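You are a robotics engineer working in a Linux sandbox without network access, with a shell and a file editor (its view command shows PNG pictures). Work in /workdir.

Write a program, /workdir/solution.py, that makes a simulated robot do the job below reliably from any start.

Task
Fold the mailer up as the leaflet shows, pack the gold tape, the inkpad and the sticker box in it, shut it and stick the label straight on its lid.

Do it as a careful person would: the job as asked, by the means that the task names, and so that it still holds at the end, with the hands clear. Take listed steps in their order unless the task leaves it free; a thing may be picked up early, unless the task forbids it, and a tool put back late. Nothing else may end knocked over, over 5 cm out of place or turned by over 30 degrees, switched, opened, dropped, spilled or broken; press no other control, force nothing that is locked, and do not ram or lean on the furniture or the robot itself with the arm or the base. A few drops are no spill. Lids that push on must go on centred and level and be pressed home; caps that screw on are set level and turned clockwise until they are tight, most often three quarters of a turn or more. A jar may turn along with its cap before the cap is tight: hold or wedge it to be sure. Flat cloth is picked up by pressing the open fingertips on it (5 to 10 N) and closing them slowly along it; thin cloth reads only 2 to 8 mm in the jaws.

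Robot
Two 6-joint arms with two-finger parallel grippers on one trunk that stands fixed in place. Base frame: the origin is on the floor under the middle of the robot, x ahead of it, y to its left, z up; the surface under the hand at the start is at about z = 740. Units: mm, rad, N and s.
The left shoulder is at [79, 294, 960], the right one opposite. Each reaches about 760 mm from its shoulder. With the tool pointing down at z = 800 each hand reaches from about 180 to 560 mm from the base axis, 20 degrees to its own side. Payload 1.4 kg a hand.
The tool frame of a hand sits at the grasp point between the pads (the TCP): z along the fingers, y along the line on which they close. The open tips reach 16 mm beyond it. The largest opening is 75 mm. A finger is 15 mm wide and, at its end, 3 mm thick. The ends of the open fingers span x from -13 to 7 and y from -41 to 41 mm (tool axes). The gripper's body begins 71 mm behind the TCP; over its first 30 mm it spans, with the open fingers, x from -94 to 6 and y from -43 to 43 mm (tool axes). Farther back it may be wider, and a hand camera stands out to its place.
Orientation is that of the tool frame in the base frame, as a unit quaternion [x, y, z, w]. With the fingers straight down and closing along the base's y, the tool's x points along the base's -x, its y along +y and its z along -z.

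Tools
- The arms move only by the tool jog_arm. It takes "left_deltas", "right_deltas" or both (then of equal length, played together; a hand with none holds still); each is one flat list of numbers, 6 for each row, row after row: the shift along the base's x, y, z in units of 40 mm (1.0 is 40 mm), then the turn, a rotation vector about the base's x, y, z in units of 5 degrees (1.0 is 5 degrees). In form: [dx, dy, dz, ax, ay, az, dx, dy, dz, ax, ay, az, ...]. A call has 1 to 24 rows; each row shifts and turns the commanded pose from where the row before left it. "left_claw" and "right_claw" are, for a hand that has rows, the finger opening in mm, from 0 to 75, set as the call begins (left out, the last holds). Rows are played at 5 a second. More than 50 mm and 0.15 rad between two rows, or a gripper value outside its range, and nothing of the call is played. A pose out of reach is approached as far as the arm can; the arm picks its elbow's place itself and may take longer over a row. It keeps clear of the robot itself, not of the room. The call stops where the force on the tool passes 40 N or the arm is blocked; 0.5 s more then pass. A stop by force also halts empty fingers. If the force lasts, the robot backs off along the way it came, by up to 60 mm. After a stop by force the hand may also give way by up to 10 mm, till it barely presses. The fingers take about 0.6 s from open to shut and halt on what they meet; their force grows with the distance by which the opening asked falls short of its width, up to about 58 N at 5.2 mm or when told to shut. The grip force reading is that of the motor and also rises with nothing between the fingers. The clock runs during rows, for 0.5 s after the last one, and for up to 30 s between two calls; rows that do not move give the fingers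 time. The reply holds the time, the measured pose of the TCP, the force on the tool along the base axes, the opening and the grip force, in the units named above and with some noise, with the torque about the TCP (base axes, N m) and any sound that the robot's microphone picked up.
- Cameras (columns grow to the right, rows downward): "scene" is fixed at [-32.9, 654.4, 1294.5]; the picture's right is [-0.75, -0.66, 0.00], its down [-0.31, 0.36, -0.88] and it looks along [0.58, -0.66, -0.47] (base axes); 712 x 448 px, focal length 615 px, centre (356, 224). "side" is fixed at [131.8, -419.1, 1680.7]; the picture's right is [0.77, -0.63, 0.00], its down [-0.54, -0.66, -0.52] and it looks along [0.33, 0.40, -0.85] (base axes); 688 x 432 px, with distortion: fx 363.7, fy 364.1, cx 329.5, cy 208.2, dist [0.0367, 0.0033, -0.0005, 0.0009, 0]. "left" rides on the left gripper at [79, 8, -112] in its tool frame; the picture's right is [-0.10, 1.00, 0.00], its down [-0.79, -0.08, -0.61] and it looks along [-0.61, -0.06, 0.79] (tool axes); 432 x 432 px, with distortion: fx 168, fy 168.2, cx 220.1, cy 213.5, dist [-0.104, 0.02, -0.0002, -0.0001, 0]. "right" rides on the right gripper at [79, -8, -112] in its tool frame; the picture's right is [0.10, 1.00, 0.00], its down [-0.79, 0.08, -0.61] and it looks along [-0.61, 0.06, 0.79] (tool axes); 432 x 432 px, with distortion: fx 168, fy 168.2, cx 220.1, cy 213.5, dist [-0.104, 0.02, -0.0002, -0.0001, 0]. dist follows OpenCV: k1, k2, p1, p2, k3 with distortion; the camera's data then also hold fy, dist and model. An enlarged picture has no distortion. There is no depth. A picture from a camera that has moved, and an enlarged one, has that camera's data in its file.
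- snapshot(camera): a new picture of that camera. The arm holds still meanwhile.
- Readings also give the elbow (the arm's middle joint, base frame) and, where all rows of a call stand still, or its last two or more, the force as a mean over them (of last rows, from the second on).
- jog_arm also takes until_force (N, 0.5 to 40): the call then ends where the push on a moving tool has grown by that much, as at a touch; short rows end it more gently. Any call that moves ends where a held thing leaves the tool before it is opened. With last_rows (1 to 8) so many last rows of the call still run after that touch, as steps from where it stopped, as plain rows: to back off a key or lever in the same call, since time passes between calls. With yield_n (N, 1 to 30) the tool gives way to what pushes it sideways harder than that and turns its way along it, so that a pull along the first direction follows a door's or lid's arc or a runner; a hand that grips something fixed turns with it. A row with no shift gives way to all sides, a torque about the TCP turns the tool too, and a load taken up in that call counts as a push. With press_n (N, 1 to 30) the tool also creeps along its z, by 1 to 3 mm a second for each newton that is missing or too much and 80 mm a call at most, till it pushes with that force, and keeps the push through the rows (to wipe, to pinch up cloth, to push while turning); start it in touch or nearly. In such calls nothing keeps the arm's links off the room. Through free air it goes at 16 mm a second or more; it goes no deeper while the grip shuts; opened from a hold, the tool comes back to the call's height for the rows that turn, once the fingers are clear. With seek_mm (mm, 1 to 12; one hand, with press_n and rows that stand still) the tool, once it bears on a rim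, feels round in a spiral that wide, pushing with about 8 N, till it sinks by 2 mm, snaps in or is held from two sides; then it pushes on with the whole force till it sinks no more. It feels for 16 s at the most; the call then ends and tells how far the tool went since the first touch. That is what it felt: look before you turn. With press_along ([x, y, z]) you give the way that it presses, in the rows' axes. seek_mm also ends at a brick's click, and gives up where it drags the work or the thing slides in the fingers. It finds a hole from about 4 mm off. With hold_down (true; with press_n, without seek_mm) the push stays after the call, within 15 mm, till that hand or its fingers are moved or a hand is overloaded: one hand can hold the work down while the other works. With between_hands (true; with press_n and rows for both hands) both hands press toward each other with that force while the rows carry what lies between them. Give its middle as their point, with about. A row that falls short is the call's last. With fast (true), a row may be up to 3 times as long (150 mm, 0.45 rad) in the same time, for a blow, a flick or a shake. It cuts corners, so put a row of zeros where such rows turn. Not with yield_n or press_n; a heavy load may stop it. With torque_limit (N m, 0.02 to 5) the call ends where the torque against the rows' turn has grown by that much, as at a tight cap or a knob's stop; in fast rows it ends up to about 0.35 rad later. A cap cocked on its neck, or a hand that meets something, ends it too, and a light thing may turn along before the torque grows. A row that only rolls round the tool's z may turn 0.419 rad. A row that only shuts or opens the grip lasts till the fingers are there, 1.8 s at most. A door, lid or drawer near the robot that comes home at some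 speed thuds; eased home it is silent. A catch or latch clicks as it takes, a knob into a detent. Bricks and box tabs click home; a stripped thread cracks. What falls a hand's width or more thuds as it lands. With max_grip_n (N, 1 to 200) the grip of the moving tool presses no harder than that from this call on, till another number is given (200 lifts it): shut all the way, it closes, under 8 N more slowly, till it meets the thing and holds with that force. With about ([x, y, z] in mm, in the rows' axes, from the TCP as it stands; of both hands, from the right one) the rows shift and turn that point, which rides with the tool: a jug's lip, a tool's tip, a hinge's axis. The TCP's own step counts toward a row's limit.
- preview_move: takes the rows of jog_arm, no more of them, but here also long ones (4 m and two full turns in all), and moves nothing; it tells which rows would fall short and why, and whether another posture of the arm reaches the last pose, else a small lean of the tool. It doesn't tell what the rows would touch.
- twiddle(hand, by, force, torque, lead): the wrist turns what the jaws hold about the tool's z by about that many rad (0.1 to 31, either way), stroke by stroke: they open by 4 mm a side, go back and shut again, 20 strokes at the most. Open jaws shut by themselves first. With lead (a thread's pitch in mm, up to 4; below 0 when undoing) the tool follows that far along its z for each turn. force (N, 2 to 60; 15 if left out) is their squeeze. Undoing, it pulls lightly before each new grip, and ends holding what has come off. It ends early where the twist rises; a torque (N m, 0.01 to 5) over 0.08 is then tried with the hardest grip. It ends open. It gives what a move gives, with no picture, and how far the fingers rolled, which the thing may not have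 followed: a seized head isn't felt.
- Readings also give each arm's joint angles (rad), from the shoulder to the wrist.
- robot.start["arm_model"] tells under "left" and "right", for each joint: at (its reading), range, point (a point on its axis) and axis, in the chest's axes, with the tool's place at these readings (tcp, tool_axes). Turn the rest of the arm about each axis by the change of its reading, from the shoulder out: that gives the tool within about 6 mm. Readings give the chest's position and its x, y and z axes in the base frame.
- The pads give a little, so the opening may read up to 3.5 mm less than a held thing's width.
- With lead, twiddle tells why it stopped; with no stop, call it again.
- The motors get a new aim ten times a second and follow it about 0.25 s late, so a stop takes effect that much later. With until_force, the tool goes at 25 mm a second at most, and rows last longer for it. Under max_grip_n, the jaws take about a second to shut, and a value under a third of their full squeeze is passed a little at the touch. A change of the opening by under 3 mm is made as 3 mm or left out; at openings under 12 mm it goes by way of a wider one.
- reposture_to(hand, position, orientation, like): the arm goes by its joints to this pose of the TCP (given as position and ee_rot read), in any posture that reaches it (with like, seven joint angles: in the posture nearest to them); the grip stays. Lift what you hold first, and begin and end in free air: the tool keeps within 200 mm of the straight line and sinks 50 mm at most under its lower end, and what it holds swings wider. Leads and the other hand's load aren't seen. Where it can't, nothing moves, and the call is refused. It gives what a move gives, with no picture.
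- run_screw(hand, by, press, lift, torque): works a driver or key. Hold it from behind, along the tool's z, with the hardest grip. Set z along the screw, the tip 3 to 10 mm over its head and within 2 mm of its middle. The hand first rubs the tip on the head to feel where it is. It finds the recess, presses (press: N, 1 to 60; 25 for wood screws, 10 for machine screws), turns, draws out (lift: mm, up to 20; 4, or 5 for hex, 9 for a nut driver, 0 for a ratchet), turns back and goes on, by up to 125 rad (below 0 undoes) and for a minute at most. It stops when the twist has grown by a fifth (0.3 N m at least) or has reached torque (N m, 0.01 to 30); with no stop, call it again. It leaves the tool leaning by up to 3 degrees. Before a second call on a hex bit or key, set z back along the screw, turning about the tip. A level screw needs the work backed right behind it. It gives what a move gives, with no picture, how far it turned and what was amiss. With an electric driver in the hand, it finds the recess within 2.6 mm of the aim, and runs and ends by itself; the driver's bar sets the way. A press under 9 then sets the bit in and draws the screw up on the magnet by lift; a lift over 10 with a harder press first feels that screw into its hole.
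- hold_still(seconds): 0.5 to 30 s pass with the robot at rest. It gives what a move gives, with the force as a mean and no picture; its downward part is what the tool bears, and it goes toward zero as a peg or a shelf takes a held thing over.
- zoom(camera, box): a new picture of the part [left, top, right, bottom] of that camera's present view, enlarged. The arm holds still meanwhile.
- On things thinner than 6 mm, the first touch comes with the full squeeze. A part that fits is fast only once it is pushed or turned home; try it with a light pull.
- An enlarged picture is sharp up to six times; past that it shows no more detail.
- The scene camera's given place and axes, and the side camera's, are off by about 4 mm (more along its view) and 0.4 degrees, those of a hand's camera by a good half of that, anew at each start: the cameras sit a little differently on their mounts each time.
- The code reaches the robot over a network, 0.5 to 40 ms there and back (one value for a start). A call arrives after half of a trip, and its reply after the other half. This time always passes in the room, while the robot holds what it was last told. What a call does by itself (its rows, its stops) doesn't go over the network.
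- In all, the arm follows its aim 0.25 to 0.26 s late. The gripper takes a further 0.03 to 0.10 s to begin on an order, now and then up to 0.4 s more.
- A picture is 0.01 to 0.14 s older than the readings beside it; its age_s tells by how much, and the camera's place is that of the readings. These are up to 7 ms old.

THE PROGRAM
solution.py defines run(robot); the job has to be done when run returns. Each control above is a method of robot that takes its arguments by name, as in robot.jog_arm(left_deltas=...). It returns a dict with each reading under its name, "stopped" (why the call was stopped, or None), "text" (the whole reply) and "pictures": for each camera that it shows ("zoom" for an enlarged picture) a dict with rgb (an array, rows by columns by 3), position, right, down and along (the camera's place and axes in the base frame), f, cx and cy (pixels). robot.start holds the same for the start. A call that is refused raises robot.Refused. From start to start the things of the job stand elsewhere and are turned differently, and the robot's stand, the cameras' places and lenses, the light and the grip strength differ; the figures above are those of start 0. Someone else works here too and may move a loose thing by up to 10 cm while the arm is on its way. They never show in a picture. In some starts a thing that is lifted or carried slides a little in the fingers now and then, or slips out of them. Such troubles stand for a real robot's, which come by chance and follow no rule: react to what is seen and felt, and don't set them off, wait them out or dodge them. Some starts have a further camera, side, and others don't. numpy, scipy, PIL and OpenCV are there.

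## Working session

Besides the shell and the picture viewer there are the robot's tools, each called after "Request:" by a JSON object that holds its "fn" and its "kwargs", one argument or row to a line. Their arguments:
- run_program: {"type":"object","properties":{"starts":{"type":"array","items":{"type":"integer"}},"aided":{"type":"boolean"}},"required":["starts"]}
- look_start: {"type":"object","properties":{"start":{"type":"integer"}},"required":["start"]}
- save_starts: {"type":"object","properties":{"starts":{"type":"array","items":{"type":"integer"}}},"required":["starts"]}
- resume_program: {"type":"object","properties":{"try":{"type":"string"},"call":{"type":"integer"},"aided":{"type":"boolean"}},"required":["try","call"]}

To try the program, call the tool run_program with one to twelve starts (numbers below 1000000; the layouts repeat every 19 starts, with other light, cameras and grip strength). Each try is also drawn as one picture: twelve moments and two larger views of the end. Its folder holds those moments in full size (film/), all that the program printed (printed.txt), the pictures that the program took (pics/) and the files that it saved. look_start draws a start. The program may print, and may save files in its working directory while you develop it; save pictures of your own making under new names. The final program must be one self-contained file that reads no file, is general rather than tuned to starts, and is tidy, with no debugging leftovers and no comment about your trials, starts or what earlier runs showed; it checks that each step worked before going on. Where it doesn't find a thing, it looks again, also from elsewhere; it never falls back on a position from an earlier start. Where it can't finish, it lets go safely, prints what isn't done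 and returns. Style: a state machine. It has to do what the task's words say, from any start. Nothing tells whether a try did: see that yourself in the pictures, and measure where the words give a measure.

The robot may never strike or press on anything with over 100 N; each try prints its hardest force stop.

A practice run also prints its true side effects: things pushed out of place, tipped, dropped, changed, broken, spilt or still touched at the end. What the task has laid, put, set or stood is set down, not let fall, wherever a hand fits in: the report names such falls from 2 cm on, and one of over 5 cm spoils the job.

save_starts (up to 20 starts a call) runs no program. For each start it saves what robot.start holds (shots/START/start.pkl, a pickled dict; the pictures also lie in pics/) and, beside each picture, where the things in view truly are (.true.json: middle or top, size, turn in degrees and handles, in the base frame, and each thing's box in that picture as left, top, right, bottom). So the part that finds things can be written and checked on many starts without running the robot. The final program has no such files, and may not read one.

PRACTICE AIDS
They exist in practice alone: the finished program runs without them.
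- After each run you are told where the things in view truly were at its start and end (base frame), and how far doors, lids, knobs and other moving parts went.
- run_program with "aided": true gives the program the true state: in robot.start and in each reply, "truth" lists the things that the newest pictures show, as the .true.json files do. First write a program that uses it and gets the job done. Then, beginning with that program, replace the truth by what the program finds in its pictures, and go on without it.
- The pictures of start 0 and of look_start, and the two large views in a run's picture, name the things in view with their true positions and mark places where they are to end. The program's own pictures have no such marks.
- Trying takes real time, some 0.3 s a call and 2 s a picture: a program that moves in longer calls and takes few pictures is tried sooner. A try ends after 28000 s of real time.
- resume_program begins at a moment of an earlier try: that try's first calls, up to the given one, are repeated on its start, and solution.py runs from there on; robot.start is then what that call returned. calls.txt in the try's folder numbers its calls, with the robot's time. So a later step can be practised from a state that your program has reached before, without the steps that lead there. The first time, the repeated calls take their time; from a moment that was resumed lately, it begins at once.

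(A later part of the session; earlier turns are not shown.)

Request:
{"fn": "run_program", "kwargs": {
  "starts": [96,101,103,104,107,112,105,97,99,106,108,110],
  "aided": true
}}

```text
start 96: the program ran to its end; ended at 1593 s after 873 calls; force stops 0; side effects: none; picture: runs/102_start96/film.png
truly, at the start (base frame, mm): mailer middle [554.0, 4.0, 753.0], turned 65.0 degrees; gold tape middle [442.0, 327.0, 760.0], turned -55.0 degrees; mailer inside top [550.0, 6.0, 755.0], turned 65.0 degrees; inkpad middle [641.0, 362.0, 760.0], turned -141.0 degrees; sticker box middle [535.0, 409.0, 760.0], turned -59.0 degrees; label middle [552.0, -266.0, 827.0], turned -86.0 degrees; mailer left lid wing middle [374.0, -21.0, 753.0], turned to 0.0 degrees (shut 90.0, open 0.0); mailer left back ear middle [439.0, -64.0, 753.0], turned to 0.0 degrees (shut 90.0, open 0.0); mailer tuck flap middle [350.0, 98.0, 753.0], turned to -0.0 degrees (shut 90.0, open 0.0); mailer lid middle [415.0, 68.0, 753.0], turned to -0.0 degrees (shut 90.0, open 0.0); mailer left inner wall middle [481.0, -153.0, 753.0], turned to -0.0 degrees (shut 90.0, open 0.0); mailer left wall top middle [493.0, -128.0, 753.0], turned to -0.0 degrees (shut 90.0, open 0.0); mailer back wall middle [484.0, 36.0, 753.0], turned to -0.0 degrees (shut 90.0, open 0.0); mailer left outer wall middle [505.0, -102.0, 753.0], turned to 0.0 degrees (shut 90.0, open 0.0); blue project board middle [500.0, 21.0, 746.0], turned -86.0 degrees; mailer right lid wing middle [455.0, 157.0, 753.0], turned to 0.0 degrees (shut 90.0, open 0.0)
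truly, at the end (base frame, mm): mailer middle [465.0, 82.0, 753.0], turned -103.0 degrees; gold tape middle [461.0, 70.0, 763.0], turned -142.0 degrees; mailer inside top [469.0, 81.0, 755.0], turned -103.0 degrees; inkpad middle [453.0, 33.0, 763.0], turned 77.0 degrees; sticker box middle [474.0, 117.0, 763.0], turned 167.0 degrees; label middle [469.0, 83.0, 804.0], turned -103.0 degrees; mailer left wall top middle [485.0, 167.0, 805.0], turned to 89.6 degrees (shut 90.0, open 0.0); mailer right wall top middle [445.0, -4.0, 805.0], turned to 89.4 degrees (shut 90.0, open 0.0); mailer left front ear middle [457.0, 174.0, 778.0], turned to 89.4 degrees (shut 90.0, open 0.0); mailer right front ear middle [416.0, 3.0, 778.0], turned to 89.4 degrees (shut 90.0, open 0.0); mailer left outer wall middle [486.0, 170.0, 779.0], turned to 89.4 degrees (shut 90.0, open 0.0); mailer right outer wall middle [444.0, -7.0, 779.0], turned to 89.4 degrees (shut 90.0, open 0.0); mailer left inner wall middle [485.0, 163.0, 780.0], turned to 89.6 degrees (shut 90.0, open 0.0); mailer left lid wing middle [484.0, 159.0, 784.0], turned to 88.8 degrees (shut 90.0, open 0.0); mailer right inner wall middle [446.0, 0.0, 780.0], turned to 89.8 degrees (shut 90.0, open 0.0); mailer right lid wing middle [447.0, 4.0, 784.0], turned to 88.7 degrees (shut 90.0, open 0.0)
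truly, parts that move: mailer left lid wing turns from 90 (shut) to 0 (open) degrees: 0 at the start, -1.7 to 150.2 on the way, 88.8 at the end; mailer left back ear turns from 90 (shut) to 0 (open) degrees: 0 at the start, -25.9 to 135.8 on the way, 89.4 at the end; mailer tuck flap turns from 90 (shut) to 0 (open) degrees: -0 at the start, -1.1 to 122.5 on the way, 88 at the end; mailer lid turns from 90 (shut) to 0 (open) degrees: -0 at the start, -4.5 to 91.5 on the way, 91.5 at the end; mailer left inner wall turns from 90 (shut) to 0 (open) degrees: -0 at the start, -0 to 110.9 on the way, 89.6 at the end; mailer left wall top turns from 90 (shut) to 0 (open) degrees: -0 at the start, -0 to 98.9 on the way, 89.6 at the end; mailer back wall turns from 90 (shut) to 0 (open) degrees: -0 at the start, -0 to 149.3 on the way, 91.2 at the end; mailer left outer wall turns from 90 (shut) to 0 (open) degrees: 0 at the start, 0 to 90.5 on the way, 89.4 at the end
arrange: the blank does not come into place
left ears: the left hand has no room for this

start 101: the program ran to its end; ended at 1219 s after 654 calls; force stops 0; side effects: none; picture: runs/102_start101/film.png
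truly, at the start (base frame, mm): mailer middle [429.0, 58.0, 753.0], turned -90.0 degrees; gold tape middle [530.0, 298.0, 760.0], turned 48.0 degrees; mailer inside top [433.0, 58.0, 755.0], turned -90.0 degrees; inkpad middle [439.0, 300.0, 760.0], turned -68.0 degrees; sticker box middle [507.0, 403.0, 760.0], turned -3.0 degrees; label middle [531.0, -233.0, 827.0], turned -90.0 degrees; mailer right front ear middle [353.0, -52.0, 753.0], turned to -0.0 degrees (shut 90.0, open 0.0); mailer left inner wall middle [430.0, 231.0, 753.0], turned to -0.0 degrees (shut 90.0, open 0.0); mailer left wall top middle [430.0, 203.0, 753.0], turned to -0.0 degrees (shut 90.0, open 0.0); mailer left front ear middle [354.0, 168.0, 753.0], turned to -0.0 degrees (shut 90.0, open 0.0); mailer left outer wall middle [430.0, 174.0, 753.0], turned to 0.0 degrees (shut 90.0, open 0.0); mailer front wall middle [352.0, 58.0, 753.0], turned to 0.0 degrees (shut 90.0, open 0.0); mailer right outer wall middle [428.0, -59.0, 753.0], turned to 0.0 degrees (shut 90.0, open 0.0); mailer right wall top middle [428.0, -88.0, 753.0], turned to -0.0 degrees (shut 90.0, open 0.0); mailer right inner wall middle [428.0, -116.0, 753.0], turned to -0.0 degrees (shut 90.0, open 0.0); mailer left back ear middle [505.0, 167.0, 753.0], turned to 0.0 degrees (shut 90.0, open 0.0)
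truly, at the end (base frame, mm): mailer middle [456.0, 21.0, 753.0], turned -93.0 degrees; gold tape middle [450.0, -30.0, 763.0], turned -26.0 degrees; mailer inside top [460.0, 21.0, 755.0], turned -93.0 degrees; inkpad middle [453.0, 17.0, 763.0], turned 176.0 degrees; sticker box middle [454.0, 58.0, 763.0], turned -94.0 degrees; label middle [458.0, 21.0, 804.0], turned -92.0 degrees; mailer left wall top middle [461.0, 108.0, 804.0], turned to 91.8 degrees (shut 90.0, open 0.0); mailer right wall top middle [452.0, -67.0, 804.0], turned to 92.4 degrees (shut 90.0, open 0.0); mailer left front ear middle [431.0, 110.0, 778.0], turned to 89.4 degrees (shut 90.0, open 0.0); mailer left outer wall middle [461.0, 112.0, 779.0], turned to 89.4 degrees (shut 90.0, open 0.0); mailer right front ear middle [422.0, -65.0, 778.0], turned to 89.4 degrees (shut 90.0, open 0.0); mailer right outer wall middle [451.0, -70.0, 779.0], turned to 89.5 degrees (shut 90.0, open 0.0); mailer left lid wing middle [461.0, 101.0, 784.0], turned to 88.9 degrees (shut 90.0, open 0.0); mailer left inner wall middle [460.0, 105.0, 780.0], turned to 87.4 degrees (shut 90.0, open 0.0); mailer right lid wing middle [452.0, -59.0, 784.0], turned to 89.5 degrees (shut 90.0, open 0.0); mailer right inner wall middle [452.0, -63.0, 780.0], turned to 86.8 degrees (shut 90.0, open 0.0)
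truly, parts that move: mailer right front ear turns from 90 (shut) to 0 (open) degrees: -0 at the start, -12.8 to 148.2 on the way, 89.4 at the end; mailer left inner wall turns from 90 (shut) to 0 (open) degrees: -0 at the start, -0 to 110.9 on the way, 87.4 at the end; mailer left wall top turns from 90 (shut) to 0 (open) degrees: -0 at the start, -0 to 98.4 on the way, 91.8 at the end; mailer left front ear turns from 90 (shut) to 0 (open) degrees: -0 at the start, -12.8 to 147.6 on the way, 89.4 at the end; mailer left outer wall turns from 90 (shut) to 0 (open) degrees: 0 at the start, 0 to 90.5 on the way, 89.4 at the end; mailer front wall turns from 90 (shut) to 0 (open) degrees: 0 at the start, 0 to 140.7 on the way, 89.2 at the end; mailer right outer wall turns from 90 (shut) to 0 (open) degrees: 0 at the start, -0.1 to 90.5 on the way, 89.5 at the end; mailer right wall top turns from 90 (shut) to 0 (open) degrees: -0 at the start, -0 to 99.1 on the way, 92.4 at the end

start 103: the program ran to its end; ended at 1377 s after 764 calls; force stops 0; side effects: none; picture: runs/102_start103/film.png
truly, at the start (base frame, mm): mailer middle [315.0, 128.0, 753.0], turned -90.0 degrees; gold tape middle [540.0, 476.0, 760.0], turned 146.0 degrees; mailer inside top [319.0, 128.0, 755.0], turned -90.0 degrees; inkpad middle [412.0, 494.0, 760.0], turned -84.0 degrees; sticker box middle [542.0, 311.0, 760.0], turned -161.0 degrees; label middle [420.0, -161.0, 827.0], turned -90.0 degrees; mailer right front ear middle [240.0, 18.0, 753.0], turned to -0.0 degrees (shut 90.0, open 0.0); mailer right outer wall middle [315.0, 12.0, 753.0], turned to 0.0 degrees (shut 90.0, open 0.0); mailer right wall top middle [315.0, -17.0, 753.0], turned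 to -0.0 degrees (shut 90.0, open 0.0); mailer right inner wall middle [315.0, -45.0, 753.0], turned to -0.0 degrees (shut 90.0, open 0.0); mailer front wall middle [238.0, 128.0, 753.0], turned to 0.0 degrees (shut 90.0, open 0.0); mailer right back ear middle [391.0, 19.0, 753.0], turned to 0.0 degrees (shut 90.0, open 0.0); mailer back wall middle [392.0, 129.0, 753.0], turned to -0.0 degrees (shut 90.0, open 0.0); blue project board middle [388.0, 129.0, 746.0], turned -90.0 degrees; mailer right lid wing middle [468.0, 31.0, 753.0], turned to 0.0 degrees (shut 90.0, open 0.0); mailer left front ear middle [238.0, 238.0, 753.0], turned to -0.0 degrees (shut 90.0, open 0.0)
truly, at the end (base frame, mm): mailer middle [406.0, 46.0, 753.0], turned -88.0 degrees; gold tape middle [402.0, -9.0, 763.0], turned 53.0 degrees; mailer inside top [410.0, 47.0, 755.0], turned -88.0 degrees; inkpad middle [404.0, 40.0, 763.0], turned -180.0 degrees; sticker box middle [401.0, 88.0, 763.0], turned 91.0 degrees; label middle [405.0, 51.0, 804.0], turned -89.0 degrees; label feeder middle [475.0, -161.0, 789.0], turned -90.0 degrees; mailer right wall top middle [408.0, -41.0, 805.0], turned to 84.1 degrees (shut 90.0, open 0.0); mailer left wall top middle [403.0, 134.0, 804.0], turned to 94.5 degrees (shut 90.0, open 0.0); mailer left front ear middle [374.0, 133.0, 778.0], turned to 89.4 degrees (shut 90.0, open 0.0); mailer right front ear middle [379.0, -42.0, 778.0], turned to 89.4 degrees (shut 90.0, open 0.0); mailer right outer wall middle [408.0, -45.0, 779.0], turned to 89.5 degrees (shut 90.0, open 0.0); mailer left outer wall middle [403.0, 137.0, 779.0], turned to 89.5 degrees (shut 90.0, open 0.0); mailer right inner wall middle [408.0, -37.0, 780.0], turned to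 95.1 degrees (shut 90.0, open 0.0); mailer right lid wing middle [409.0, -33.0, 784.0], turned to 88.8 degrees (shut 90.0, open 0.0); mailer left lid wing middle [404.0, 126.0, 784.0], turned to 88.7 degrees (shut 90.0, open 0.0)
truly, parts that move: mailer right front ear turns from 90 (shut) to 0 (open) degrees: -0 at the start, -16.6 to 142.6 on the way, 89.4 at the end; mailer right outer wall turns from 90 (shut) to 0 (open) degrees: 0 at the start, 0 to 90.5 on the way, 89.5 at the end; mailer right wall top turns from 90 (shut) to 0 (open) degrees: -0 at the start, -0 to 99.6 on the way, 84.1 at the end; mailer right inner wall turns from 90 (shut) to 0 (open) degrees: -0 at the start, -0 to 109.7 on the way, 95.1 at the end; mailer front wall turns from 90 (shut) to 0 (open) degrees: 0 at the start, 0 to 142.1 on the way, 89.3 at the end; mailer right back ear turns from 90 (shut) to 0 (open) degrees: 0 at the start, -20.5 to 135.6 on the way, 89.4 at the end; mailer back wall turns from 90 (shut) to 0 (open) degrees: -0 at the start, -0 to 145.3 on the way, 91.2 at the end; mailer right lid wing turns from 90 (shut) to 0 (open) degrees: 0 at the start, 0 to 143.9 on the way, 88.8 at the end
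third good: the sticker box has slipped out of the fingers

start 104: the program ran to its end; ended at 1364 s after 773 calls; force stops 0; side effects: none; picture: runs/102_start104/film.png
truly, at the start (base frame, mm): mailer middle [350.0, -62.0, 753.0], turned -8.0 degrees; gold tape middle [512.0, 183.0, 760.0], turned -1.0 degrees; mailer inside top [351.0, -58.0, 755.0], turned -8.0 degrees; inkpad middle [256.0, 300.0, 760.0], turned 60.0 degrees; sticker box middle [516.0, 295.0, 760.0], turned 148.0 degrees; label middle [355.0, -280.0, 827.0], turned -92.0 degrees; mailer left outer wall middle [235.0, -45.0, 753.0], turned to 0.0 degrees (shut 90.0, open 0.0); mailer left wall top middle [206.0, -41.0, 753.0], turned to -0.0 degrees (shut 90.0, open 0.0); mailer left front ear middle [231.0, -121.0, 753.0], turned to -0.0 degrees (shut 90.0, open 0.0); mailer left back ear middle [252.0, 29.0, 753.0], turned to 0.0 degrees (shut 90.0, open 0.0); mailer left inner wall middle [179.0, -37.0, 753.0], turned to -0.0 degrees (shut 90.0, open 0.0); mailer front wall middle [339.0, -138.0, 753.0], turned to 0.0 degrees (shut 90.0, open 0.0); blue project board middle [336.0, 11.0, 746.0], turned -92.0 degrees; mailer back wall middle [361.0, 15.0, 753.0], turned to -0.0 degrees (shut 90.0, open 0.0); mailer left lid wing middle [275.0, 104.0, 753.0], turned to 0.0 degrees (shut 90.0, open 0.0); mailer lid middle [372.0, 89.0, 753.0], turned to -0.0 degrees (shut 90.0, open 0.0)
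truly, at the end (base frame, mm): mailer middle [456.0, 46.0, 753.0], turned -93.0 degrees; gold tape middle [452.0, -4.0, 763.0], turned -65.0 degrees; mailer inside top [460.0, 46.0, 755.0], turned -93.0 degrees; inkpad middle [455.0, 91.0, 763.0], turned -92.0 degrees; sticker box middle [453.0, 49.0, 763.0], turned 87.0 degrees; label middle [352.0, -276.0, 828.0], turned -95.0 degrees; mailer left wall top middle [461.0, 134.0, 804.0], turned to 91.9 degrees (shut 90.0, open 0.0); label feeder middle [410.0, -282.0, 789.0], turned -93.0 degrees; mailer left front ear middle [431.0, 135.0, 778.0], turned to 89.4 degrees (shut 90.0, open 0.0); mailer left outer wall middle [461.0, 137.0, 779.0], turned to 89.4 degrees (shut 90.0, open 0.0); mailer left lid wing middle [460.0, 126.0, 784.0], turned to 88.7 degrees (shut 90.0, open 0.0); mailer left inner wall middle [460.0, 130.0, 780.0], turned to 87.2 degrees (shut 90.0, open 0.0); mailer left back ear middle [489.0, 132.0, 777.0], turned to 89.4 degrees (shut 90.0, open 0.0); mailer lid middle [457.0, 46.0, 803.0], turned to 91.1 degrees (shut 90.0, open 0.0); mailer front wall middle [404.0, 49.0, 779.0], turned to 89.3 degrees (shut 90.0, open 0.0); mailer tuck flap middle [407.0, 49.0, 778.0], turned to 88.4 degrees (shut 90.0, open 0.0)
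truly, parts that move: mailer left outer wall turns from 90 (shut) to 0 (open) degrees: 0 at the start, 0 to 90.5 on the way, 89.4 at the end; mailer left wall top turns from 90 (shut) to 0 (open) degrees: -0 at the start, -0 to 98.8 on the way, 91.9 at the end; mailer left front ear turns from 90 (shut) to 0 (open) degrees: -0 at the start, -7.7 to 149.2 on the way, 89.4 at the end; mailer left back ear turns from 90 (shut) to 0 (open) degrees: 0 at the start, -20.9 to 138.9 on the way, 89.4 at the end; mailer left inner wall turns from 90 (shut) to 0 (open) degrees: -0 at the start, -0 to 99 on the way, 87.2 at the end; mailer front wall turns from 90 (shut) to 0 (open) degrees: 0 at the start, 0 to 138.3 on the way, 89.3 at the end; mailer back wall turns from 90 (shut) to 0 (open) degrees: -0 at the start, -0 to 147.8 on the way, 91.2 at the end; mailer left lid wing turns from 90 (shut) to 0 (open) degrees: 0 at the start, -1.6 to 145.7 on the way, 88.7 at the end
lay label: the right hand has no room for this
lay label: the right hand has no room for this
lay label: the right hand has no room for this
lay label: the right hand has no room for this
Not done: lay label, smooth label

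start 107: the program ran to its end; ended at 1238 s after 673 calls; force stops 0; side effects: none; picture: runs/102_start107/film.png
truly, at the start (base frame, mm): mailer middle [298.0, 86.0, 753.0], turned -80.0 degrees; gold tape middle [523.0, 436.0, 760.0], turned 12.0 degrees; mailer inside top [302.0, 87.0, 755.0], turned -80.0 degrees; inkpad middle [418.0, 355.0, 760.0], turned -14.0 degrees; sticker box middle [348.0, 364.0, 760.0], turned -39.0 degrees; label middle [371.0, -214.0, 827.0], turned -93.0 degrees; mailer right outer wall middle [319.0, -29.0, 753.0], turned to 0.0 degrees (shut 90.0, open 0.0); mailer right front ear middle [244.0, -35.0, 753.0], turned to -0.0 degrees (shut 90.0, open 0.0); mailer right wall top middle [324.0, -57.0, 753.0], turned to -0.0 degrees (shut 90.0, open 0.0); mailer front wall middle [223.0, 72.0, 753.0], turned to 0.0 degrees (shut 90.0, open 0.0); mailer right inner wall middle [329.0, -85.0, 753.0], turned to -0.0 degrees (shut 90.0, open 0.0); mailer right back ear middle [392.0, -8.0, 753.0], turned to 0.0 degrees (shut 90.0, open 0.0); blue project board middle [355.0, 77.0, 746.0], turned -93.0 degrees; mailer back wall middle [374.0, 100.0, 753.0], turned to -0.0 degrees (shut 90.0, open 0.0); mailer left inner wall middle [267.0, 257.0, 753.0], turned to -0.0 degrees (shut 90.0, open 0.0); mailer left wall top middle [272.0, 229.0, 753.0], turned to -0.0 degrees (shut 90.0, open 0.0)
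truly, at the end (base frame, mm): mailer middle [396.0, 20.0, 753.0], turned -85.0 degrees; gold tape middle [402.0, -23.0, 763.0], turned -69.0 degrees; mailer inside top [400.0, 20.0, 755.0], turned -85.0 degrees; inkpad middle [395.0, 16.0, 763.0], turned -84.0 degrees; sticker box middle [389.0, 69.0, 763.0], turned -82.0 degrees; label middle [395.0, 23.0, 804.0], turned -85.0 degrees; label feeder middle [426.0, -217.0, 789.0], turned -93.0 degrees; mailer left wall top middle [388.0, 107.0, 805.0], turned to 89.3 degrees (shut 90.0, open 0.0); mailer right wall top middle [404.0, -67.0, 804.0], turned to 92.9 degrees (shut 90.0, open 0.0); mailer left front ear middle [359.0, 105.0, 778.0], turned to 89.4 degrees (shut 90.0, open 0.0); mailer right front ear middle [375.0, -70.0, 778.0], turned to 89.4 degrees (shut 90.0, open 0.0); mailer left outer wall middle [388.0, 111.0, 779.0], turned to 89.4 degrees (shut 90.0, open 0.0); mailer right outer wall middle [404.0, -71.0, 779.0], turned to 89.5 degrees (shut 90.0, open 0.0); mailer left inner wall middle [388.0, 104.0, 780.0], turned to 89.9 degrees (shut 90.0, open 0.0); mailer left lid wing middle [389.0, 100.0, 784.0], turned to 88.8 degrees (shut 90.0, open 0.0); mailer right inner wall middle [404.0, -64.0, 779.0], turned to 86.3 degrees (shut 90.0, open 0.0)
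truly, parts that move: mailer right outer wall turns from 90 (shut) to 0 (open) degrees: 0 at the start, 0 to 90.5 on the way, 89.5 at the end; mailer right front ear turns from 90 (shut) to 0 (open) degrees: -0 at the start, -16.5 to 145.6 on the way, 89.4 at the end; mailer right wall top turns from 90 (shut) to 0 (open) degrees: -0 at the start, -0 to 98.5 on the way, 92.9 at the end; mailer front wall turns from 90 (shut) to 0 (open) degrees: 0 at the start, 0 to 142.1 on the way, 89.3 at the end; mailer right inner wall turns from 90 (shut) to 0 (open) degrees: -0 at the start, -0 to 109.7 on the way, 86.3 at the end; mailer right back ear turns from 90 (shut) to 0 (open) degrees: 0 at the start, -19.6 to 142.9 on the way, 89.4 at the end; mailer back wall turns from 90 (shut) to 0 (open) degrees: -0 at the start, -0 to 144.8 on the way, 91.2 at the end; mailer left inner wall turns from 90 (shut) to 0 (open) degrees: -0 at the start, -0 to 111.7 on the way, 89.9 at the end

start 112: the program ran to its end; ended at 1096 s after 864 calls; force stops 0; side effects: none; picture: runs/102_start112/film.png
truly, at the start (base frame, mm): mailer middle [526.0, 42.0, 753.0], turned 28.0 degrees; gold tape middle [524.0, 313.0, 760.0], turned -77.0 degrees; mailer inside top [524.0, 46.0, 755.0], turned 28.0 degrees; inkpad middle [445.0, 374.0, 760.0], turned 92.0 degrees; sticker box middle [674.0, 437.0, 760.0], turned 155.0 degrees; label middle [559.0, -169.0, 827.0], turned -88.0 degrees; mailer tuck flap middle [419.0, 240.0, 753.0], turned to -0.0 degrees (shut 90.0, open 0.0); mailer left lid wing middle [367.0, 131.0, 753.0], turned to 0.0 degrees (shut 90.0, open 0.0); mailer lid middle [453.0, 176.0, 753.0], turned to -0.0 degrees (shut 90.0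, open 0.0); mailer left back ear middle [393.0, 57.0, 753.0], turned to 0.0 degrees (shut 90.0, open 0.0); mailer right lid wing middle [539.0, 224.0, 753.0], turned to 0.0 degrees (shut 90.0, open 0.0); mailer back wall middle [489.0, 110.0, 753.0], turned to -0.0 degrees (shut 90.0, open 0.0); blue project board middle [518.0, 120.0, 746.0], turned -88.0 degrees; letter b peg middle [628.0, -463.0, 764.0], turned -180.0 degrees; mailer left outer wall middle [423.0, -13.0, 753.0], turned to 0.0 degrees (shut 90.0, open 0.0); mailer right back ear middle [586.0, 161.0, 753.0], turned to 0.0 degrees (shut 90.0, open 0.0)
truly, at the end (base frame, mm): mailer middle [546.0, 30.0, 753.0], turned -12.0 degrees; gold tape middle [533.0, 351.0, 760.0], turned -42.0 degrees; mailer inside top [547.0, 34.0, 755.0], turned -12.0 degrees; inkpad middle [445.0, 374.0, 760.0], turned 92.0 degrees; sticker box middle [673.0, 437.0, 760.0], turned 155.0 degrees; label middle [559.0, -169.0, 827.0], turned -88.0 degrees; mailer left inner wall middle [377.0, 68.0, 754.0], turned to 0.0 degrees (shut 90.0, open 0.0); mailer left wall top middle [405.0, 62.0, 754.0], turned to -0.0 degrees (shut 90.0, open 0.0); mailer left front ear middle [423.0, -20.0, 754.0], turned to 0.1 degrees (shut 90.0, open 0.0); mailer left outer wall middle [433.0, 55.0, 753.0], turned to 0.0 degrees (shut 90.0, open 0.0); mailer left back ear middle [456.0, 128.0, 753.0], turned to 0.0 degrees (shut 90.0, open 0.0); mailer front wall middle [530.0, -45.0, 753.0], turned to 0.0 degrees (shut 90.0, open 0.0); blue project board middle [518.0, 120.0, 746.0], turned -88.0 degrees; mailer back wall middle [563.0, 106.0, 753.0], turned to -0.0 degrees (shut 90.0, open 0.0); mailer left lid wing middle [484.0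, 201.0, 754.0], turned to -0.0 degrees (shut 90.0, open 0.0); mailer lid middle [579.0, 179.0, 754.0], turned to 0.0 degrees (shut 90.0, open 0.0)
truly, parts that move: mailer tuck flap turns from 90 (shut) to 0 (open) degrees: -0 at the start, -0.1 to -0 on the way, -0 at the end; mailer left lid wing turns from 90 (shut) to 0 (open) degrees: 0 at the start, 0 to 0 on the way, -0 at the end; mailer lid turns from 90 (shut) to 0 (open) degrees: -0 at the start, -0 to -0 on the way, 0 at the end; mailer left back ear turns from 90 (shut) to 0 (open) degrees: 0 at the start, 0 to 0 on the way, 0 at the end; mailer right lid wing turns from 90 (shut) to 0 (open) degrees: 0 at the start, 0 to 0 on the way, 0 at the end; mailer back wall turns from 90 (shut) to 0 (open) degrees: -0 at the start, -0 to -0 on the way, -0 at the end; mailer left outer wall turns from 90 (shut) to 0 (open) degrees: 0 at the start, 0 to 0 on the way, 0 at the end; mailer right back ear turns from 90 (shut) to 0 (open) degrees: 0 at the start, 0 to 0 on the way, 0 at the end
arrange: the blank does not come into place
arrange: the blank does not come into place
arrange: the blank does not come into place
arrange: the blank does not come into place
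Not done: arrange, raise walls, front wall, back wall, left ears, left wall, left tab, right ears, right wall, right tab, find goods, turn box, first good, second good, third good, left wing, right wing, place box, flap, lid, peel label, lay label, smooth label

start 105: the program ran to its end; ended at 404 s after 239 calls; force stops 0; side effects: none; picture: runs/102_start105/film.png
truly, at the start (base frame, mm): mailer middle [409.0, 106.0, 753.0], turned 176.0 degrees; gold tape middle [365.0, 300.0, 760.0], turned 92.0 degrees; mailer inside top [409.0, 102.0, 755.0], turned 176.0 degrees; inkpad middle [575.0, 373.0, 760.0], turned -93.0 degrees; sticker box middle [515.0, 427.0, 760.0], turned -103.0 degrees; label middle [407.0, -240.0, 827.0], turned -92.0 degrees; mailer right lid wing middle [300.0, -39.0, 753.0], turned to 0.0 degrees (shut 90.0, open 0.0); mailer right back ear middle [294.0, 39.0, 753.0], turned to 0.0 degrees (shut 90.0, open 0.0); mailer right wall top middle [264.0, 117.0, 753.0], turned to -0.0 degrees (shut 90.0, open 0.0); mailer right outer wall middle [293.0, 115.0, 753.0], turned to 0.0 degrees (shut 90.0, open 0.0); mailer lid middle [398.0, -46.0, 753.0], turned to -0.0 degrees (shut 90.0, open 0.0); mailer right inner wall middle [236.0, 119.0, 753.0], turned to -0.0 degrees (shut 90.0, open 0.0); mailer back wall middle [403.0, 29.0, 753.0], turned to -0.0 degrees (shut 90.0, open 0.0); blue project board middle [386.0, 51.0, 746.0], turned -92.0 degrees; mailer tuck flap middle [392.0, -117.0, 753.0], turned to -0.0 degrees (shut 90.0, open 0.0); mailer right front ear middle [306.0, 190.0, 753.0], turned to -0.0 degrees (shut 90.0, open 0.0)
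truly, at the end (base frame, mm): mailer middle [394.0, 55.0, 753.0], turned -103.0 degrees; gold tape middle [365.0, 300.0, 760.0], turned 92.0 degrees; mailer inside top [398.0, 54.0, 755.0], turned -103.0 degrees; inkpad middle [575.0, 373.0, 760.0], turned -93.0 degrees; sticker box middle [515.0, 427.0, 760.0], turned -103.0 degrees; label middle [407.0, -240.0, 827.0], turned -92.0 degrees; mailer right front ear middle [315.0, -39.0, 777.0], turned to -5.8 degrees (shut 90.0, open 0.0); mailer left front ear middle [364.0, 174.0, 777.0], turned to -5.8 degrees (shut 90.0, open 0.0); mailer right inner wall middle [355.0, -114.0, 754.0], turned to 0.0 degrees (shut 90.0, open 0.0); mailer right wall top middle [361.0, -87.0, 754.0], turned to -0.0 degrees (shut 90.0, open 0.0); mailer left inner wall middle [433.0, 224.0, 754.0], turned to 0.0 degrees (shut 90.0, open 0.0); mailer right outer wall middle [368.0, -59.0, 754.0], turned to 0.2 degrees (shut 90.0, open 0.0); mailer left wall top middle [427.0, 196.0, 754.0], turned to -0.0 degrees (shut 90.0, open 0.0); mailer left outer wall middle [420.0, 168.0, 754.0], turned to 0.2 degrees (shut 90.0, open 0.0); mailer right back ear middle [438.0, -68.0, 769.0], turned to 0.0 degrees (shut 90.0, open 0.0); mailer right lid wing middle [500.0, -70.0, 817.0], turned to 0.1 degrees (shut 90.0, open 0.0)
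truly, parts that move: mailer right lid wing turns from 90 (shut) to 0 (open) degrees: 0 at the start, 0 to 0.1 on the way, 0.1 at the end; mailer right back ear turns from 90 (shut) to 0 (open) degrees: 0 at the start, 0 to 0.1 on the way, 0 at the end; mailer right wall top turns from 90 (shut) to 0 (open) degrees: -0 at the start, -0 to -0 on the way, -0 at the end; mailer right outer wall turns from 90 (shut) to 0 (open) degrees: 0 at the start, 0 to 1.6 on the way, 0.2 at the end; mailer lid turns from 90 (shut) to 0 (open) degrees: -0 at the start, -0 to 0.6 on the way, 0.3 at the end; mailer right inner wall turns from 90 (shut) to 0 (open) degrees: -0 at the start, -0 to -0 on the way, 0 at the end; mailer back wall turns from 90 (shut) to 0 (open) degrees: -0 at the start, -0 to 87.1 on the way, 38.4 at the end; mailer tuck flap turns from 90 (shut) to 0 (open) degrees: -0 at the start, -0 to -0 on the way, -0 at the end
back wall: the left hand has no room for this
back wall: the left hand has no room for this
back wall: the left hand has no room for this
back wall: the left hand has no room for this
Not done: back wall, left ears, left wall, left tab, right ears, right wall, right tab, find goods, turn box, first good, second good, third good, left wing, right wing, place box, flap, lid, peel label, lay label, smooth label

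start 97: the program ran to its end; ended at 1483 s after 832 calls; force stops 0; side effects: none; picture: runs/102_start97/film.png
truly, at the start (base frame, mm): mailer middle [472.0, 7.0, 753.0], turned 121.0 degrees; gold tape middle [533.0, 352.0, 760.0], turned 145.0 degrees; mailer inside top [469.0, 5.0, 755.0], turned 121.0 degrees; inkpad middle [352.0, 238.0, 760.0], turned 103.0 degrees; sticker box middle [523.0, 244.0, 760.0], turned 146.0 degrees; label middle [426.0, -300.0, 827.0], turned -91.0 degrees; mailer tuck flap middle [280.0, -108.0, 753.0], turned to -0.0 degrees (shut 90.0, open 0.0); mailer lid middle [342.0, -72.0, 753.0], turned to -0.0 degrees (shut 90.0, open 0.0); mailer right lid wing middle [291.0, 12.0, 753.0], turned to 0.0 degrees (shut 90.0, open 0.0); mailer back wall middle [406.0, -33.0, 753.0], turned to -0.0 degrees (shut 90.0, open 0.0); mailer right back ear middle [351.0, 62.0, 753.0], turned to 0.0 degrees (shut 90.0, open 0.0); mailer left lid wing middle [391.0, -156.0, 753.0], turned to 0.0 degrees (shut 90.0, open 0.0); blue project board middle [398.0, -10.0, 746.0], turned -91.0 degrees; mailer left back ear middle [464.0, -126.0, 753.0], turned to 0.0 degrees (shut 90.0, open 0.0); mailer right outer wall middle [413.0, 107.0, 753.0], turned to 0.0 degrees (shut 90.0, open 0.0); mailer right wall top middle [398.0, 131.0, 753.0], turned to -0.0 degrees (shut 90.0, open 0.0)
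truly, at the end (base frame, mm): mailer middle [402.0, 50.0, 753.0], turned -94.0 degrees; gold tape middle [396.0, 1.0, 763.0], turned 58.0 degrees; mailer inside top [406.0, 50.0, 755.0], turned -94.0 degrees; sticker box middle [404.0, 96.0, 763.0], turned 83.0 degrees; label middle [400.0, 50.0, 804.0], turned -94.0 degrees; mailer right wall top middle [396.0, -37.0, 804.0], turned to 91.7 degrees (shut 90.0, open 0.0); mailer left wall top middle [409.0, 138.0, 804.0], turned to 91.0 degrees (shut 90.0, open 0.0); mailer right front ear middle [367.0, -35.0, 778.0], turned to 89.4 degrees (shut 90.0, open 0.0); mailer left front ear middle [379.0, 140.0, 778.0], turned to 89.4 degrees (shut 90.0, open 0.0); mailer right outer wall middle [396.0, -40.0, 779.0], turned to 89.4 degrees (shut 90.0, open 0.0); mailer left outer wall middle [409.0, 141.0, 779.0], turned to 89.4 degrees (shut 90.0, open 0.0); mailer right lid wing middle [397.0, -29.0, 784.0], turned to 89.0 degrees (shut 90.0, open 0.0); mailer right inner wall middle [396.0, -33.0, 780.0], turned to 87.5 degrees (shut 90.0, open 0.0); mailer left inner wall middle [408.0, 134.0, 780.0], turned to 88.2 degrees (shut 90.0, open 0.0); mailer left lid wing middle [408.0, 129.0, 784.0], turned to 93.6 degrees (shut 90.0, open 0.0); mailer right back ear middle [425.0, -39.0, 777.0], turned to 89.4 degrees (shut 90.0, open 0.0)
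truly, parts that move: mailer tuck flap turns from 90 (shut) to 0 (open) degrees: -0 at the start, -0.1 to 135.8 on the way, 88.1 at the end; mailer lid turns from 90 (shut) to 0 (open) degrees: -0 at the start, -5.1 to 91.4 on the way, 91.4 at the end; mailer right lid wing turns from 90 (shut) to 0 (open) degrees: 0 at the start, -0.9 to 150.7 on the way, 89 at the end; mailer back wall turns from 90 (shut) to 0 (open) degrees: -0 at the start, -0 to 148.3 on the way, 91.2 at the end; mailer right back ear turns from 90 (shut) to 0 (open) degrees: 0 at the start, -27.8 to 143.4 on the way, 89.4 at the end; mailer left lid wing turns from 90 (shut) to 0 (open) degrees: 0 at the start, -3 to 157.1 on the way, 93.6 at the end; mailer left back ear turns from 90 (shut) to 0 (open) degrees: 0 at the start, -20.6 to 138.6 on the way, 89.4 at the end; mailer right outer wall turns from 90 (shut) to 0 (open) degrees: 0 at the start, 0 to 90.5 on the way, 89.4 at the end
left wing: the crease of the left wing stays at 76 degrees
right wing: the crease of the right wing stays at 76 degrees

start 99: the program ran to its end; ended at 1262 s after 682 calls; force stops 0; side effects: none; picture: runs/102_start99/film.png
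truly, at the start (base frame, mm): mailer middle [262.0, -26.0, 753.0], turned -89.0 degrees; gold tape middle [516.0, 193.0, 760.0], turned 162.0 degrees; mailer inside top [266.0, -26.0, 755.0], turned -89.0 degrees; inkpad middle [422.0, 306.0, 760.0], turned -100.0 degrees; sticker box middle [480.0, 290.0, 760.0], turned 177.0 degrees; label middle [371.0, -314.0, 827.0], turned -89.0 degrees; mailer left inner wall middle [259.0, 148.0, 753.0], turned to -0.0 degrees (shut 90.0, open 0.0); mailer left back ear middle [336.0, 85.0, 753.0], turned to 0.0 degrees (shut 90.0, open 0.0); mailer left wall top middle [260.0, 120.0, 753.0], turned to -0.0 degrees (shut 90.0, open 0.0); mailer back wall middle [339.0, -25.0, 753.0], turned to -0.0 degrees (shut 90.0, open 0.0); mailer left lid wing middle [414.0, 74.0, 753.0], turned to 0.0 degrees (shut 90.0, open 0.0); mailer left outer wall middle [260.0, 91.0, 753.0], turned to 0.0 degrees (shut 90.0, open 0.0); mailer front wall middle [185.0, -27.0, 753.0], turned to 0.0 degrees (shut 90.0, open 0.0); blue project board middle [335.0, -25.0, 746.0], turned -89.0 degrees; mailer right outer wall middle [264.0, -142.0, 753.0], turned to 0.0 degrees (shut 90.0, open 0.0); mailer right back ear middle [340.0, -134.0, 753.0], turned to 0.0 degrees (shut 90.0, open 0.0)
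truly, at the end (base frame, mm): mailer middle [395.0, 26.0, 753.0], turned -96.0 degrees; gold tape middle [388.0, -25.0, 763.0], turned 97.0 degrees; mailer inside top [399.0, 26.0, 755.0], turned -96.0 degrees; inkpad middle [393.0, 21.0, 763.0], turned 175.0 degrees; sticker box middle [396.0, 67.0, 763.0], turned 84.0 degrees; label middle [394.0, 24.0, 804.0], turned -96.0 degrees; mailer left wall top middle [404.0, 113.0, 805.0], turned to 90.4 degrees (shut 90.0, open 0.0); mailer right wall top middle [387.0, -61.0, 804.0], turned to 93.1 degrees (shut 90.0, open 0.0); mailer left front ear middle [375.0, 116.0, 778.0], turned to 89.4 degrees (shut 90.0, open 0.0); mailer right front ear middle [357.0, -58.0, 778.0], turned to 89.4 degrees (shut 90.0, open 0.0); mailer left outer wall middle [404.0, 117.0, 779.0], turned to 89.4 degrees (shut 90.0, open 0.0); mailer right outer wall middle [386.0, -65.0, 779.0], turned to 89.5 degrees (shut 90.0, open 0.0); mailer left lid wing middle [404.0, 105.0, 784.0], turned to 88.8 degrees (shut 90.0, open 0.0); mailer left inner wall middle [404.0, 109.0, 780.0], turned to 88.8 degrees (shut 90.0, open 0.0); mailer right inner wall middle [387.0, -57.0, 779.0], turned to 86.1 degrees (shut 90.0, open 0.0); mailer right lid wing middle [388.0, -53.0, 784.0], turned to 91.1 degrees (shut 90.0, open 0.0)
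truly, parts that move: mailer left inner wall turns from 90 (shut) to 0 (open) degrees: -0 at the start, -0 to 111.3 on the way, 88.8 at the end; mailer left back ear turns from 90 (shut) to 0 (open) degrees: 0 at the start, -15.6 to 139.9 on the way, 89.4 at the end; mailer left wall top turns from 90 (shut) to 0 (open) degrees: -0 at the start, -0 to 98.3 on the way, 90.4 at the end; mailer back wall turns from 90 (shut) to 0 (open) degrees: -0 at the start, -0 to 146.5 on the way, 91.3 at the end; mailer left lid wing turns from 90 (shut) to 0 (open) degrees: 0 at the start, -0.7 to 150.2 on the way, 88.8 at the end; mailer left outer wall turns from 90 (shut) to 0 (open) degrees: 0 at the start, 0 to 90.5 on the way, 89.4 at the end; mailer front wall turns from 90 (shut) to 0 (open) degrees: 0 at the start, 0 to 141.2 on the way, 89.2 at the end; mailer right outer wall turns from 90 (shut) to 0 (open) degrees: 0 at the start, 0 to 90.5 on the way, 89.5 at the end

start 106: the program ran to its end; ended at 1222 s after 683 calls; force stops 0; side effects: none; picture: runs/102_start106/film.png
truly, at the start (base frame, mm): mailer middle [323.0, -12.0, 753.0], turned -87.0 degrees; gold tape middle [335.0, 349.0, 760.0], turned 71.0 degrees; mailer inside top [327.0, -12.0, 755.0], turned -87.0 degrees; inkpad middle [561.0, 263.0, 760.0], turned -34.0 degrees; sticker box middle [480.0, 362.0, 760.0], turned 172.0 degrees; label middle [444.0, -295.0, 827.0], turned -87.0 degrees; mailer front wall middle [247.0, -16.0, 753.0], turned to 0.0 degrees (shut 90.0, open 0.0); mailer right front ear middle [254.0, -126.0, 753.0], turned to -0.0 degrees (shut 90.0, open 0.0); mailer left inner wall middle [313.0, 161.0, 753.0], turned to -0.0 degrees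 (shut 90.0, open 0.0); mailer right outer wall middle [330.0, -128.0, 753.0], turned to 0.0 degrees (shut 90.0, open 0.0); mailer left wall top middle [315.0, 133.0, 753.0], turned to -0.0 degrees (shut 90.0, open 0.0); mailer left front ear middle [241.0, 93.0, 753.0], turned to -0.0 degrees (shut 90.0, open 0.0); mailer back wall middle [400.0, -7.0, 753.0], turned to -0.0 degrees (shut 90.0, open 0.0); mailer right wall top middle [332.0, -157.0, 753.0], turned to -0.0 degrees (shut 90.0, open 0.0); blue project board middle [396.0, -8.0, 746.0], turned -87.0 degrees; mailer left outer wall middle [317.0, 104.0, 753.0], turned to 0.0 degrees (shut 90.0, open 0.0)
truly, at the end (base frame, mm): mailer middle [433.0, 53.0, 753.0], turned -93.0 degrees; gold tape middle [432.0, 2.0, 763.0], turned -11.0 degrees; mailer inside top [437.0, 53.0, 755.0], turned -93.0 degrees; inkpad middle [433.0, 46.0, 763.0], turned -91.0 degrees; sticker box middle [432.0, 90.0, 763.0], turned 88.0 degrees; label middle [433.0, 53.0, 804.0], turned -92.0 degrees; mailer left wall top middle [437.0, 140.0, 804.0], turned to 91.4 degrees (shut 90.0, open 0.0); mailer right wall top middle [428.0, -35.0, 804.0], turned to 92.4 degrees (shut 90.0, open 0.0); mailer left front ear middle [408.0, 142.0, 778.0], turned to 89.4 degrees (shut 90.0, open 0.0); mailer right front ear middle [399.0, -33.0, 778.0], turned to 89.4 degrees (shut 90.0, open 0.0); mailer left outer wall middle [437.0, 144.0, 779.0], turned to 89.4 degrees (shut 90.0, open 0.0); mailer right outer wall middle [428.0, -38.0, 779.0], turned to 89.5 degrees (shut 90.0, open 0.0); mailer left inner wall middle [437.0, 137.0, 780.0], turned to 87.8 degrees (shut 90.0, open 0.0); mailer right lid wing middle [429.0, -27.0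, 784.0], turned to 88.7 degrees (shut 90.0, open 0.0); mailer left lid wing middle [437.0, 132.0, 784.0], turned to 92.0 degrees (shut 90.0, open 0.0); mailer right inner wall middle [429.0, -31.0, 780.0], turned to 86.8 degrees (shut 90.0, open 0.0)
truly, parts that move: mailer front wall turns from 90 (shut) to 0 (open) degrees: 0 at the start, 0 to 142.6 on the way, 89.3 at the end; mailer right front ear turns from 90 (shut) to 0 (open) degrees: -0 at the start, -17.9 to 144.9 on the way, 89.4 at the end; mailer left inner wall turns from 90 (shut) to 0 (open) degrees: -0 at the start, -0 to 110.9 on the way, 87.8 at the end; mailer right outer wall turns from 90 (shut) to 0 (open) degrees: 0 at the start, 0 to 90.5 on the way, 89.5 at the end; mailer left wall top turns from 90 (shut) to 0 (open) degrees: -0 at the start, -0 to 99.1 on the way, 91.4 at the end; mailer left front ear turns from 90 (shut) to 0 (open) degrees: -0 at the start, -17.9 to 151.5 on the way, 89.4 at the end; mailer back wall turns from 90 (shut) to 0 (open) degrees: -0 at the start, -0 to 148.6 on the way, 91.2 at the end; mailer right wall top turns from 90 (shut) to 0 (open) degrees: -0 at the start, -0 to 98.8 on the way, 92.4 at the end

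start 108: the program ran to its end; ended at 1063 s after 572 calls; force stops 0; side effects: none; picture: runs/102_start108/film.png
truly, at the start (base frame, mm): mailer middle [470.0, 29.0, 753.0], turned -89.0 degrees; gold tape middle [732.0, 159.0, 758.0], turned 5.0 degrees; mailer inside top [474.0, 29.0, 755.0], turned -89.0 degrees; inkpad middle [580.0, 320.0, 760.0], turned 25.0 degrees; sticker box middle [505.0, 360.0, 760.0], turned -125.0 degrees; label middle [578.0, -260.0, 827.0], turned -89.0 degrees; mailer right front ear middle [396.0, -82.0, 753.0], turned to -0.0 degrees (shut 90.0, open 0.0); mailer front wall middle [393.0, 28.0, 753.0], turned to 0.0 degrees (shut 90.0, open 0.0); mailer right outer wall middle [472.0, -88.0, 753.0], turned to 0.0 degrees (shut 90.0, open 0.0); mailer right wall top middle [472.0, -116.0, 753.0], turned to -0.0 degrees (shut 90.0, open 0.0); mailer right inner wall middle [472.0, -144.0, 753.0], turned to -0.0 degrees (shut 90.0, open 0.0); mailer left front ear middle [393.0, 138.0, 753.0], turned to -0.0 degrees (shut 90.0, open 0.0); mailer right back ear middle [547.0, -80.0, 753.0], turned to 0.0 degrees (shut 90.0, open 0.0); mailer back wall middle [547.0, 30.0, 753.0], turned to -0.0 degrees (shut 90.0, open 0.0); mailer left outer wall middle [468.0, 145.0, 753.0], turned to 0.0 degrees (shut 90.0, open 0.0); blue project board middle [543.0, 30.0, 746.0], turned -89.0 degrees
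truly, at the end (base frame, mm): mailer middle [432.0, 68.0, 753.0], turned -83.0 degrees; gold tape middle [432.0, 35.0, 763.0], turned 84.0 degrees; mailer inside top [436.0, 69.0, 755.0], turned -83.0 degrees; inkpad middle [429.0, 74.0, 763.0], turned -82.0 degrees; sticker box middle [421.0, 118.0, 763.0], turned -173.0 degrees; label middle [578.0, -260.0, 827.0], turned -89.0 degrees; label feeder middle [633.0, -259.0, 789.0], turned -89.0 degrees; mailer front wall middle [381.0, 62.0, 779.0], turned to 90.5 degrees (shut 90.0, open 0.0); mailer right front ear middle [414.0, -22.0, 777.0], turned to 89.4 degrees (shut 90.0, open 0.0); mailer right wall top middle [443.0, -19.0, 805.0], turned to 89.1 degrees (shut 90.0, open 0.0); mailer right lid wing middle [496.0, -22.0, 855.0], turned to 0.2 degrees (shut 90.0, open 0.0); mailer right inner wall middle [443.0, -15.0, 780.0], turned to 90.1 degrees (shut 90.0, open 0.0); mailer right outer wall middle [444.0, -22.0, 779.0], turned to 89.4 degrees (shut 90.0, open 0.0); mailer tuck flap middle [484.0, 75.0, 926.0], turned to 0.1 degrees (shut 90.0, open 0.0); mailer lid middle [483.0, 75.0, 854.0], turned to 0.1 degrees (shut 90.0, open 0.0); mailer right back ear middle [472.0, -15.0, 778.0], turned to 89.4 degrees (shut 90.0, open 0.0)
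truly, parts that move: mailer right front ear turns from 90 (shut) to 0 (open) degrees: -0 at the start, -10.9 to 151.4 on the way, 89.4 at the end; mailer front wall turns from 90 (shut) to 0 (open) degrees: 0 at the start, 0 to 139.9 on the way, 90.5 at the end; mailer right outer wall turns from 90 (shut) to 0 (open) degrees: 0 at the start, -0.3 to 90.5 on the way, 89.4 at the end; mailer right wall top turns from 90 (shut) to 0 (open) degrees: -0 at the start, -0 to 98.7 on the way, 89.1 at the end; mailer right inner wall turns from 90 (shut) to 0 (open) degrees: -0 at the start, -0 to 110.3 on the way, 90.1 at the end; mailer left front ear turns from 90 (shut) to 0 (open) degrees: -0 at the start, -10.9 to 150.5 on the way, 89.4 at the end; mailer right back ear turns from 90 (shut) to 0 (open) degrees: 0 at the start, -29.1 to 140.3 on the way, 89.4 at the end; mailer back wall turns from 90 (shut) to 0 (open) degrees: -0 at the start, -0 to 148.7 on the way, 89.5 at the end
back wall: the right hand has no room for this
first good: the left hand has no room for this
first good: the gold tape has slipped out of the fingers
left wing: a move was out of reach
left wing: the right hand has no room for this
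left wing: the left hand has no room for this

start 110: the program ran to its end; ended at 1211 s after 703 calls; force stops 0; side effects: none; picture: runs/102_start110/film.png
truly, at the start (base frame, mm): mailer middle [318.0, 72.0, 753.0], turned -90.0 degrees; gold tape middle [471.0, 294.0, 760.0], turned 102.0 degrees; mailer inside top [322.0, 72.0, 755.0], turned -90.0 degrees; inkpad middle [396.0, 290.0, 760.0], turned -26.0 degrees; sticker box middle [547.0, 406.0, 760.0], turned -28.0 degrees; label middle [421.0, -219.0, 827.0], turned -90.0 degrees; mailer right front ear middle [242.0, -38.0, 753.0], turned to -0.0 degrees (shut 90.0, open 0.0); mailer right outer wall middle [318.0, -45.0, 753.0], turned to 0.0 degrees (shut 90.0, open 0.0); mailer right wall top middle [318.0, -74.0, 753.0], turned to -0.0 degrees (shut 90.0, open 0.0); mailer right inner wall middle [318.0, -102.0, 753.0], turned to -0.0 degrees (shut 90.0, open 0.0); mailer front wall middle [241.0, 72.0, 753.0], turned to 0.0 degrees (shut 90.0, open 0.0); mailer right back ear middle [393.0, -38.0, 753.0], turned to 0.0 degrees (shut 90.0, open 0.0); mailer back wall middle [395.0, 71.0, 753.0], turned to -0.0 degrees (shut 90.0, open 0.0); mailer left inner wall middle [319.0, 245.0, 753.0], turned to -0.0 degrees (shut 90.0, open 0.0); mailer left wall top middle [319.0, 217.0, 753.0], turned to -0.0 degrees (shut 90.0, open 0.0); blue project board middle [391.0, 71.0, 746.0], turned -90.0 degrees
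truly, at the end (base frame, mm): mailer middle [419.0, 25.0, 753.0], turned -92.0 degrees; gold tape middle [414.0, -24.0, 763.0], turned 29.0 degrees; inkpad middle [418.0, 21.0, 763.0], turned -92.0 degrees; sticker box middle [418.0, 67.0, 763.0], turned -92.0 degrees; label middle [419.0, 26.0, 804.0], turned -93.0 degrees; mailer right wall top middle [416.0, -62.0, 805.0], turned to 86.4 degrees (shut 90.0, open 0.0); mailer left wall top middle [422.0, 113.0, 805.0], turned to 89.1 degrees (shut 90.0, open 0.0); mailer right front ear middle [387.0, -61.0, 778.0], turned to 89.4 degrees (shut 90.0, open 0.0); mailer left front ear middle [393.0, 114.0, 778.0], turned to 89.4 degrees (shut 90.0, open 0.0); label feeder middle [477.0, -219.0, 789.0], turned -90.0 degrees; mailer right outer wall middle [416.0, -66.0, 779.0], turned to 89.4 degrees (shut 90.0, open 0.0); mailer left outer wall middle [422.0, 116.0, 779.0], turned to 89.4 degrees (shut 90.0, open 0.0); mailer right inner wall middle [416.0, -58.0, 780.0], turned to 92.7 degrees (shut 90.0, open 0.0); mailer left inner wall middle [422.0, 109.0, 780.0], turned to 90.0 degrees (shut 90.0, open 0.0); mailer left lid wing middle [422.0, 105.0, 784.0], turned to 89.1 degrees (shut 90.0, open 0.0); mailer right back ear middle [445.0, -63.0, 777.0], turned to 89.4 degrees (shut 90.0, open 0.0)
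truly, parts that move: mailer right front ear turns from 90 (shut) to 0 (open) degrees: -0 at the start, -9.2 to 145.1 on the way, 89.4 at the end; mailer right outer wall turns from 90 (shut) to 0 (open) degrees: 0 at the start, 0 to 90.5 on the way, 89.4 at the end; mailer right wall top turns from 90 (shut) to 0 (open) degrees: -0 at the start, -0 to 99.9 on the way, 86.4 at the end; mailer right inner wall turns from 90 (shut) to 0 (open) degrees: -0 at the start, -0 to 110.6 on the way, 92.7 at the end; mailer front wall turns from 90 (shut) to 0 (open) degrees: 0 at the start, 0 to 139 on the way, 89.2 at the end; mailer right back ear turns from 90 (shut) to 0 (open) degrees: 0 at the start, -24 to 140 on the way, 89.4 at the end; mailer back wall turns from 90 (shut) to 0 (open) degrees: -0 at the start, -0 to 146.6 on the way, 91.3 at the end; mailer left inner wall turns from 90 (shut) to 0 (open) degrees: -0 at the start, -0 to 108.6 on the way, 90 at the end
```

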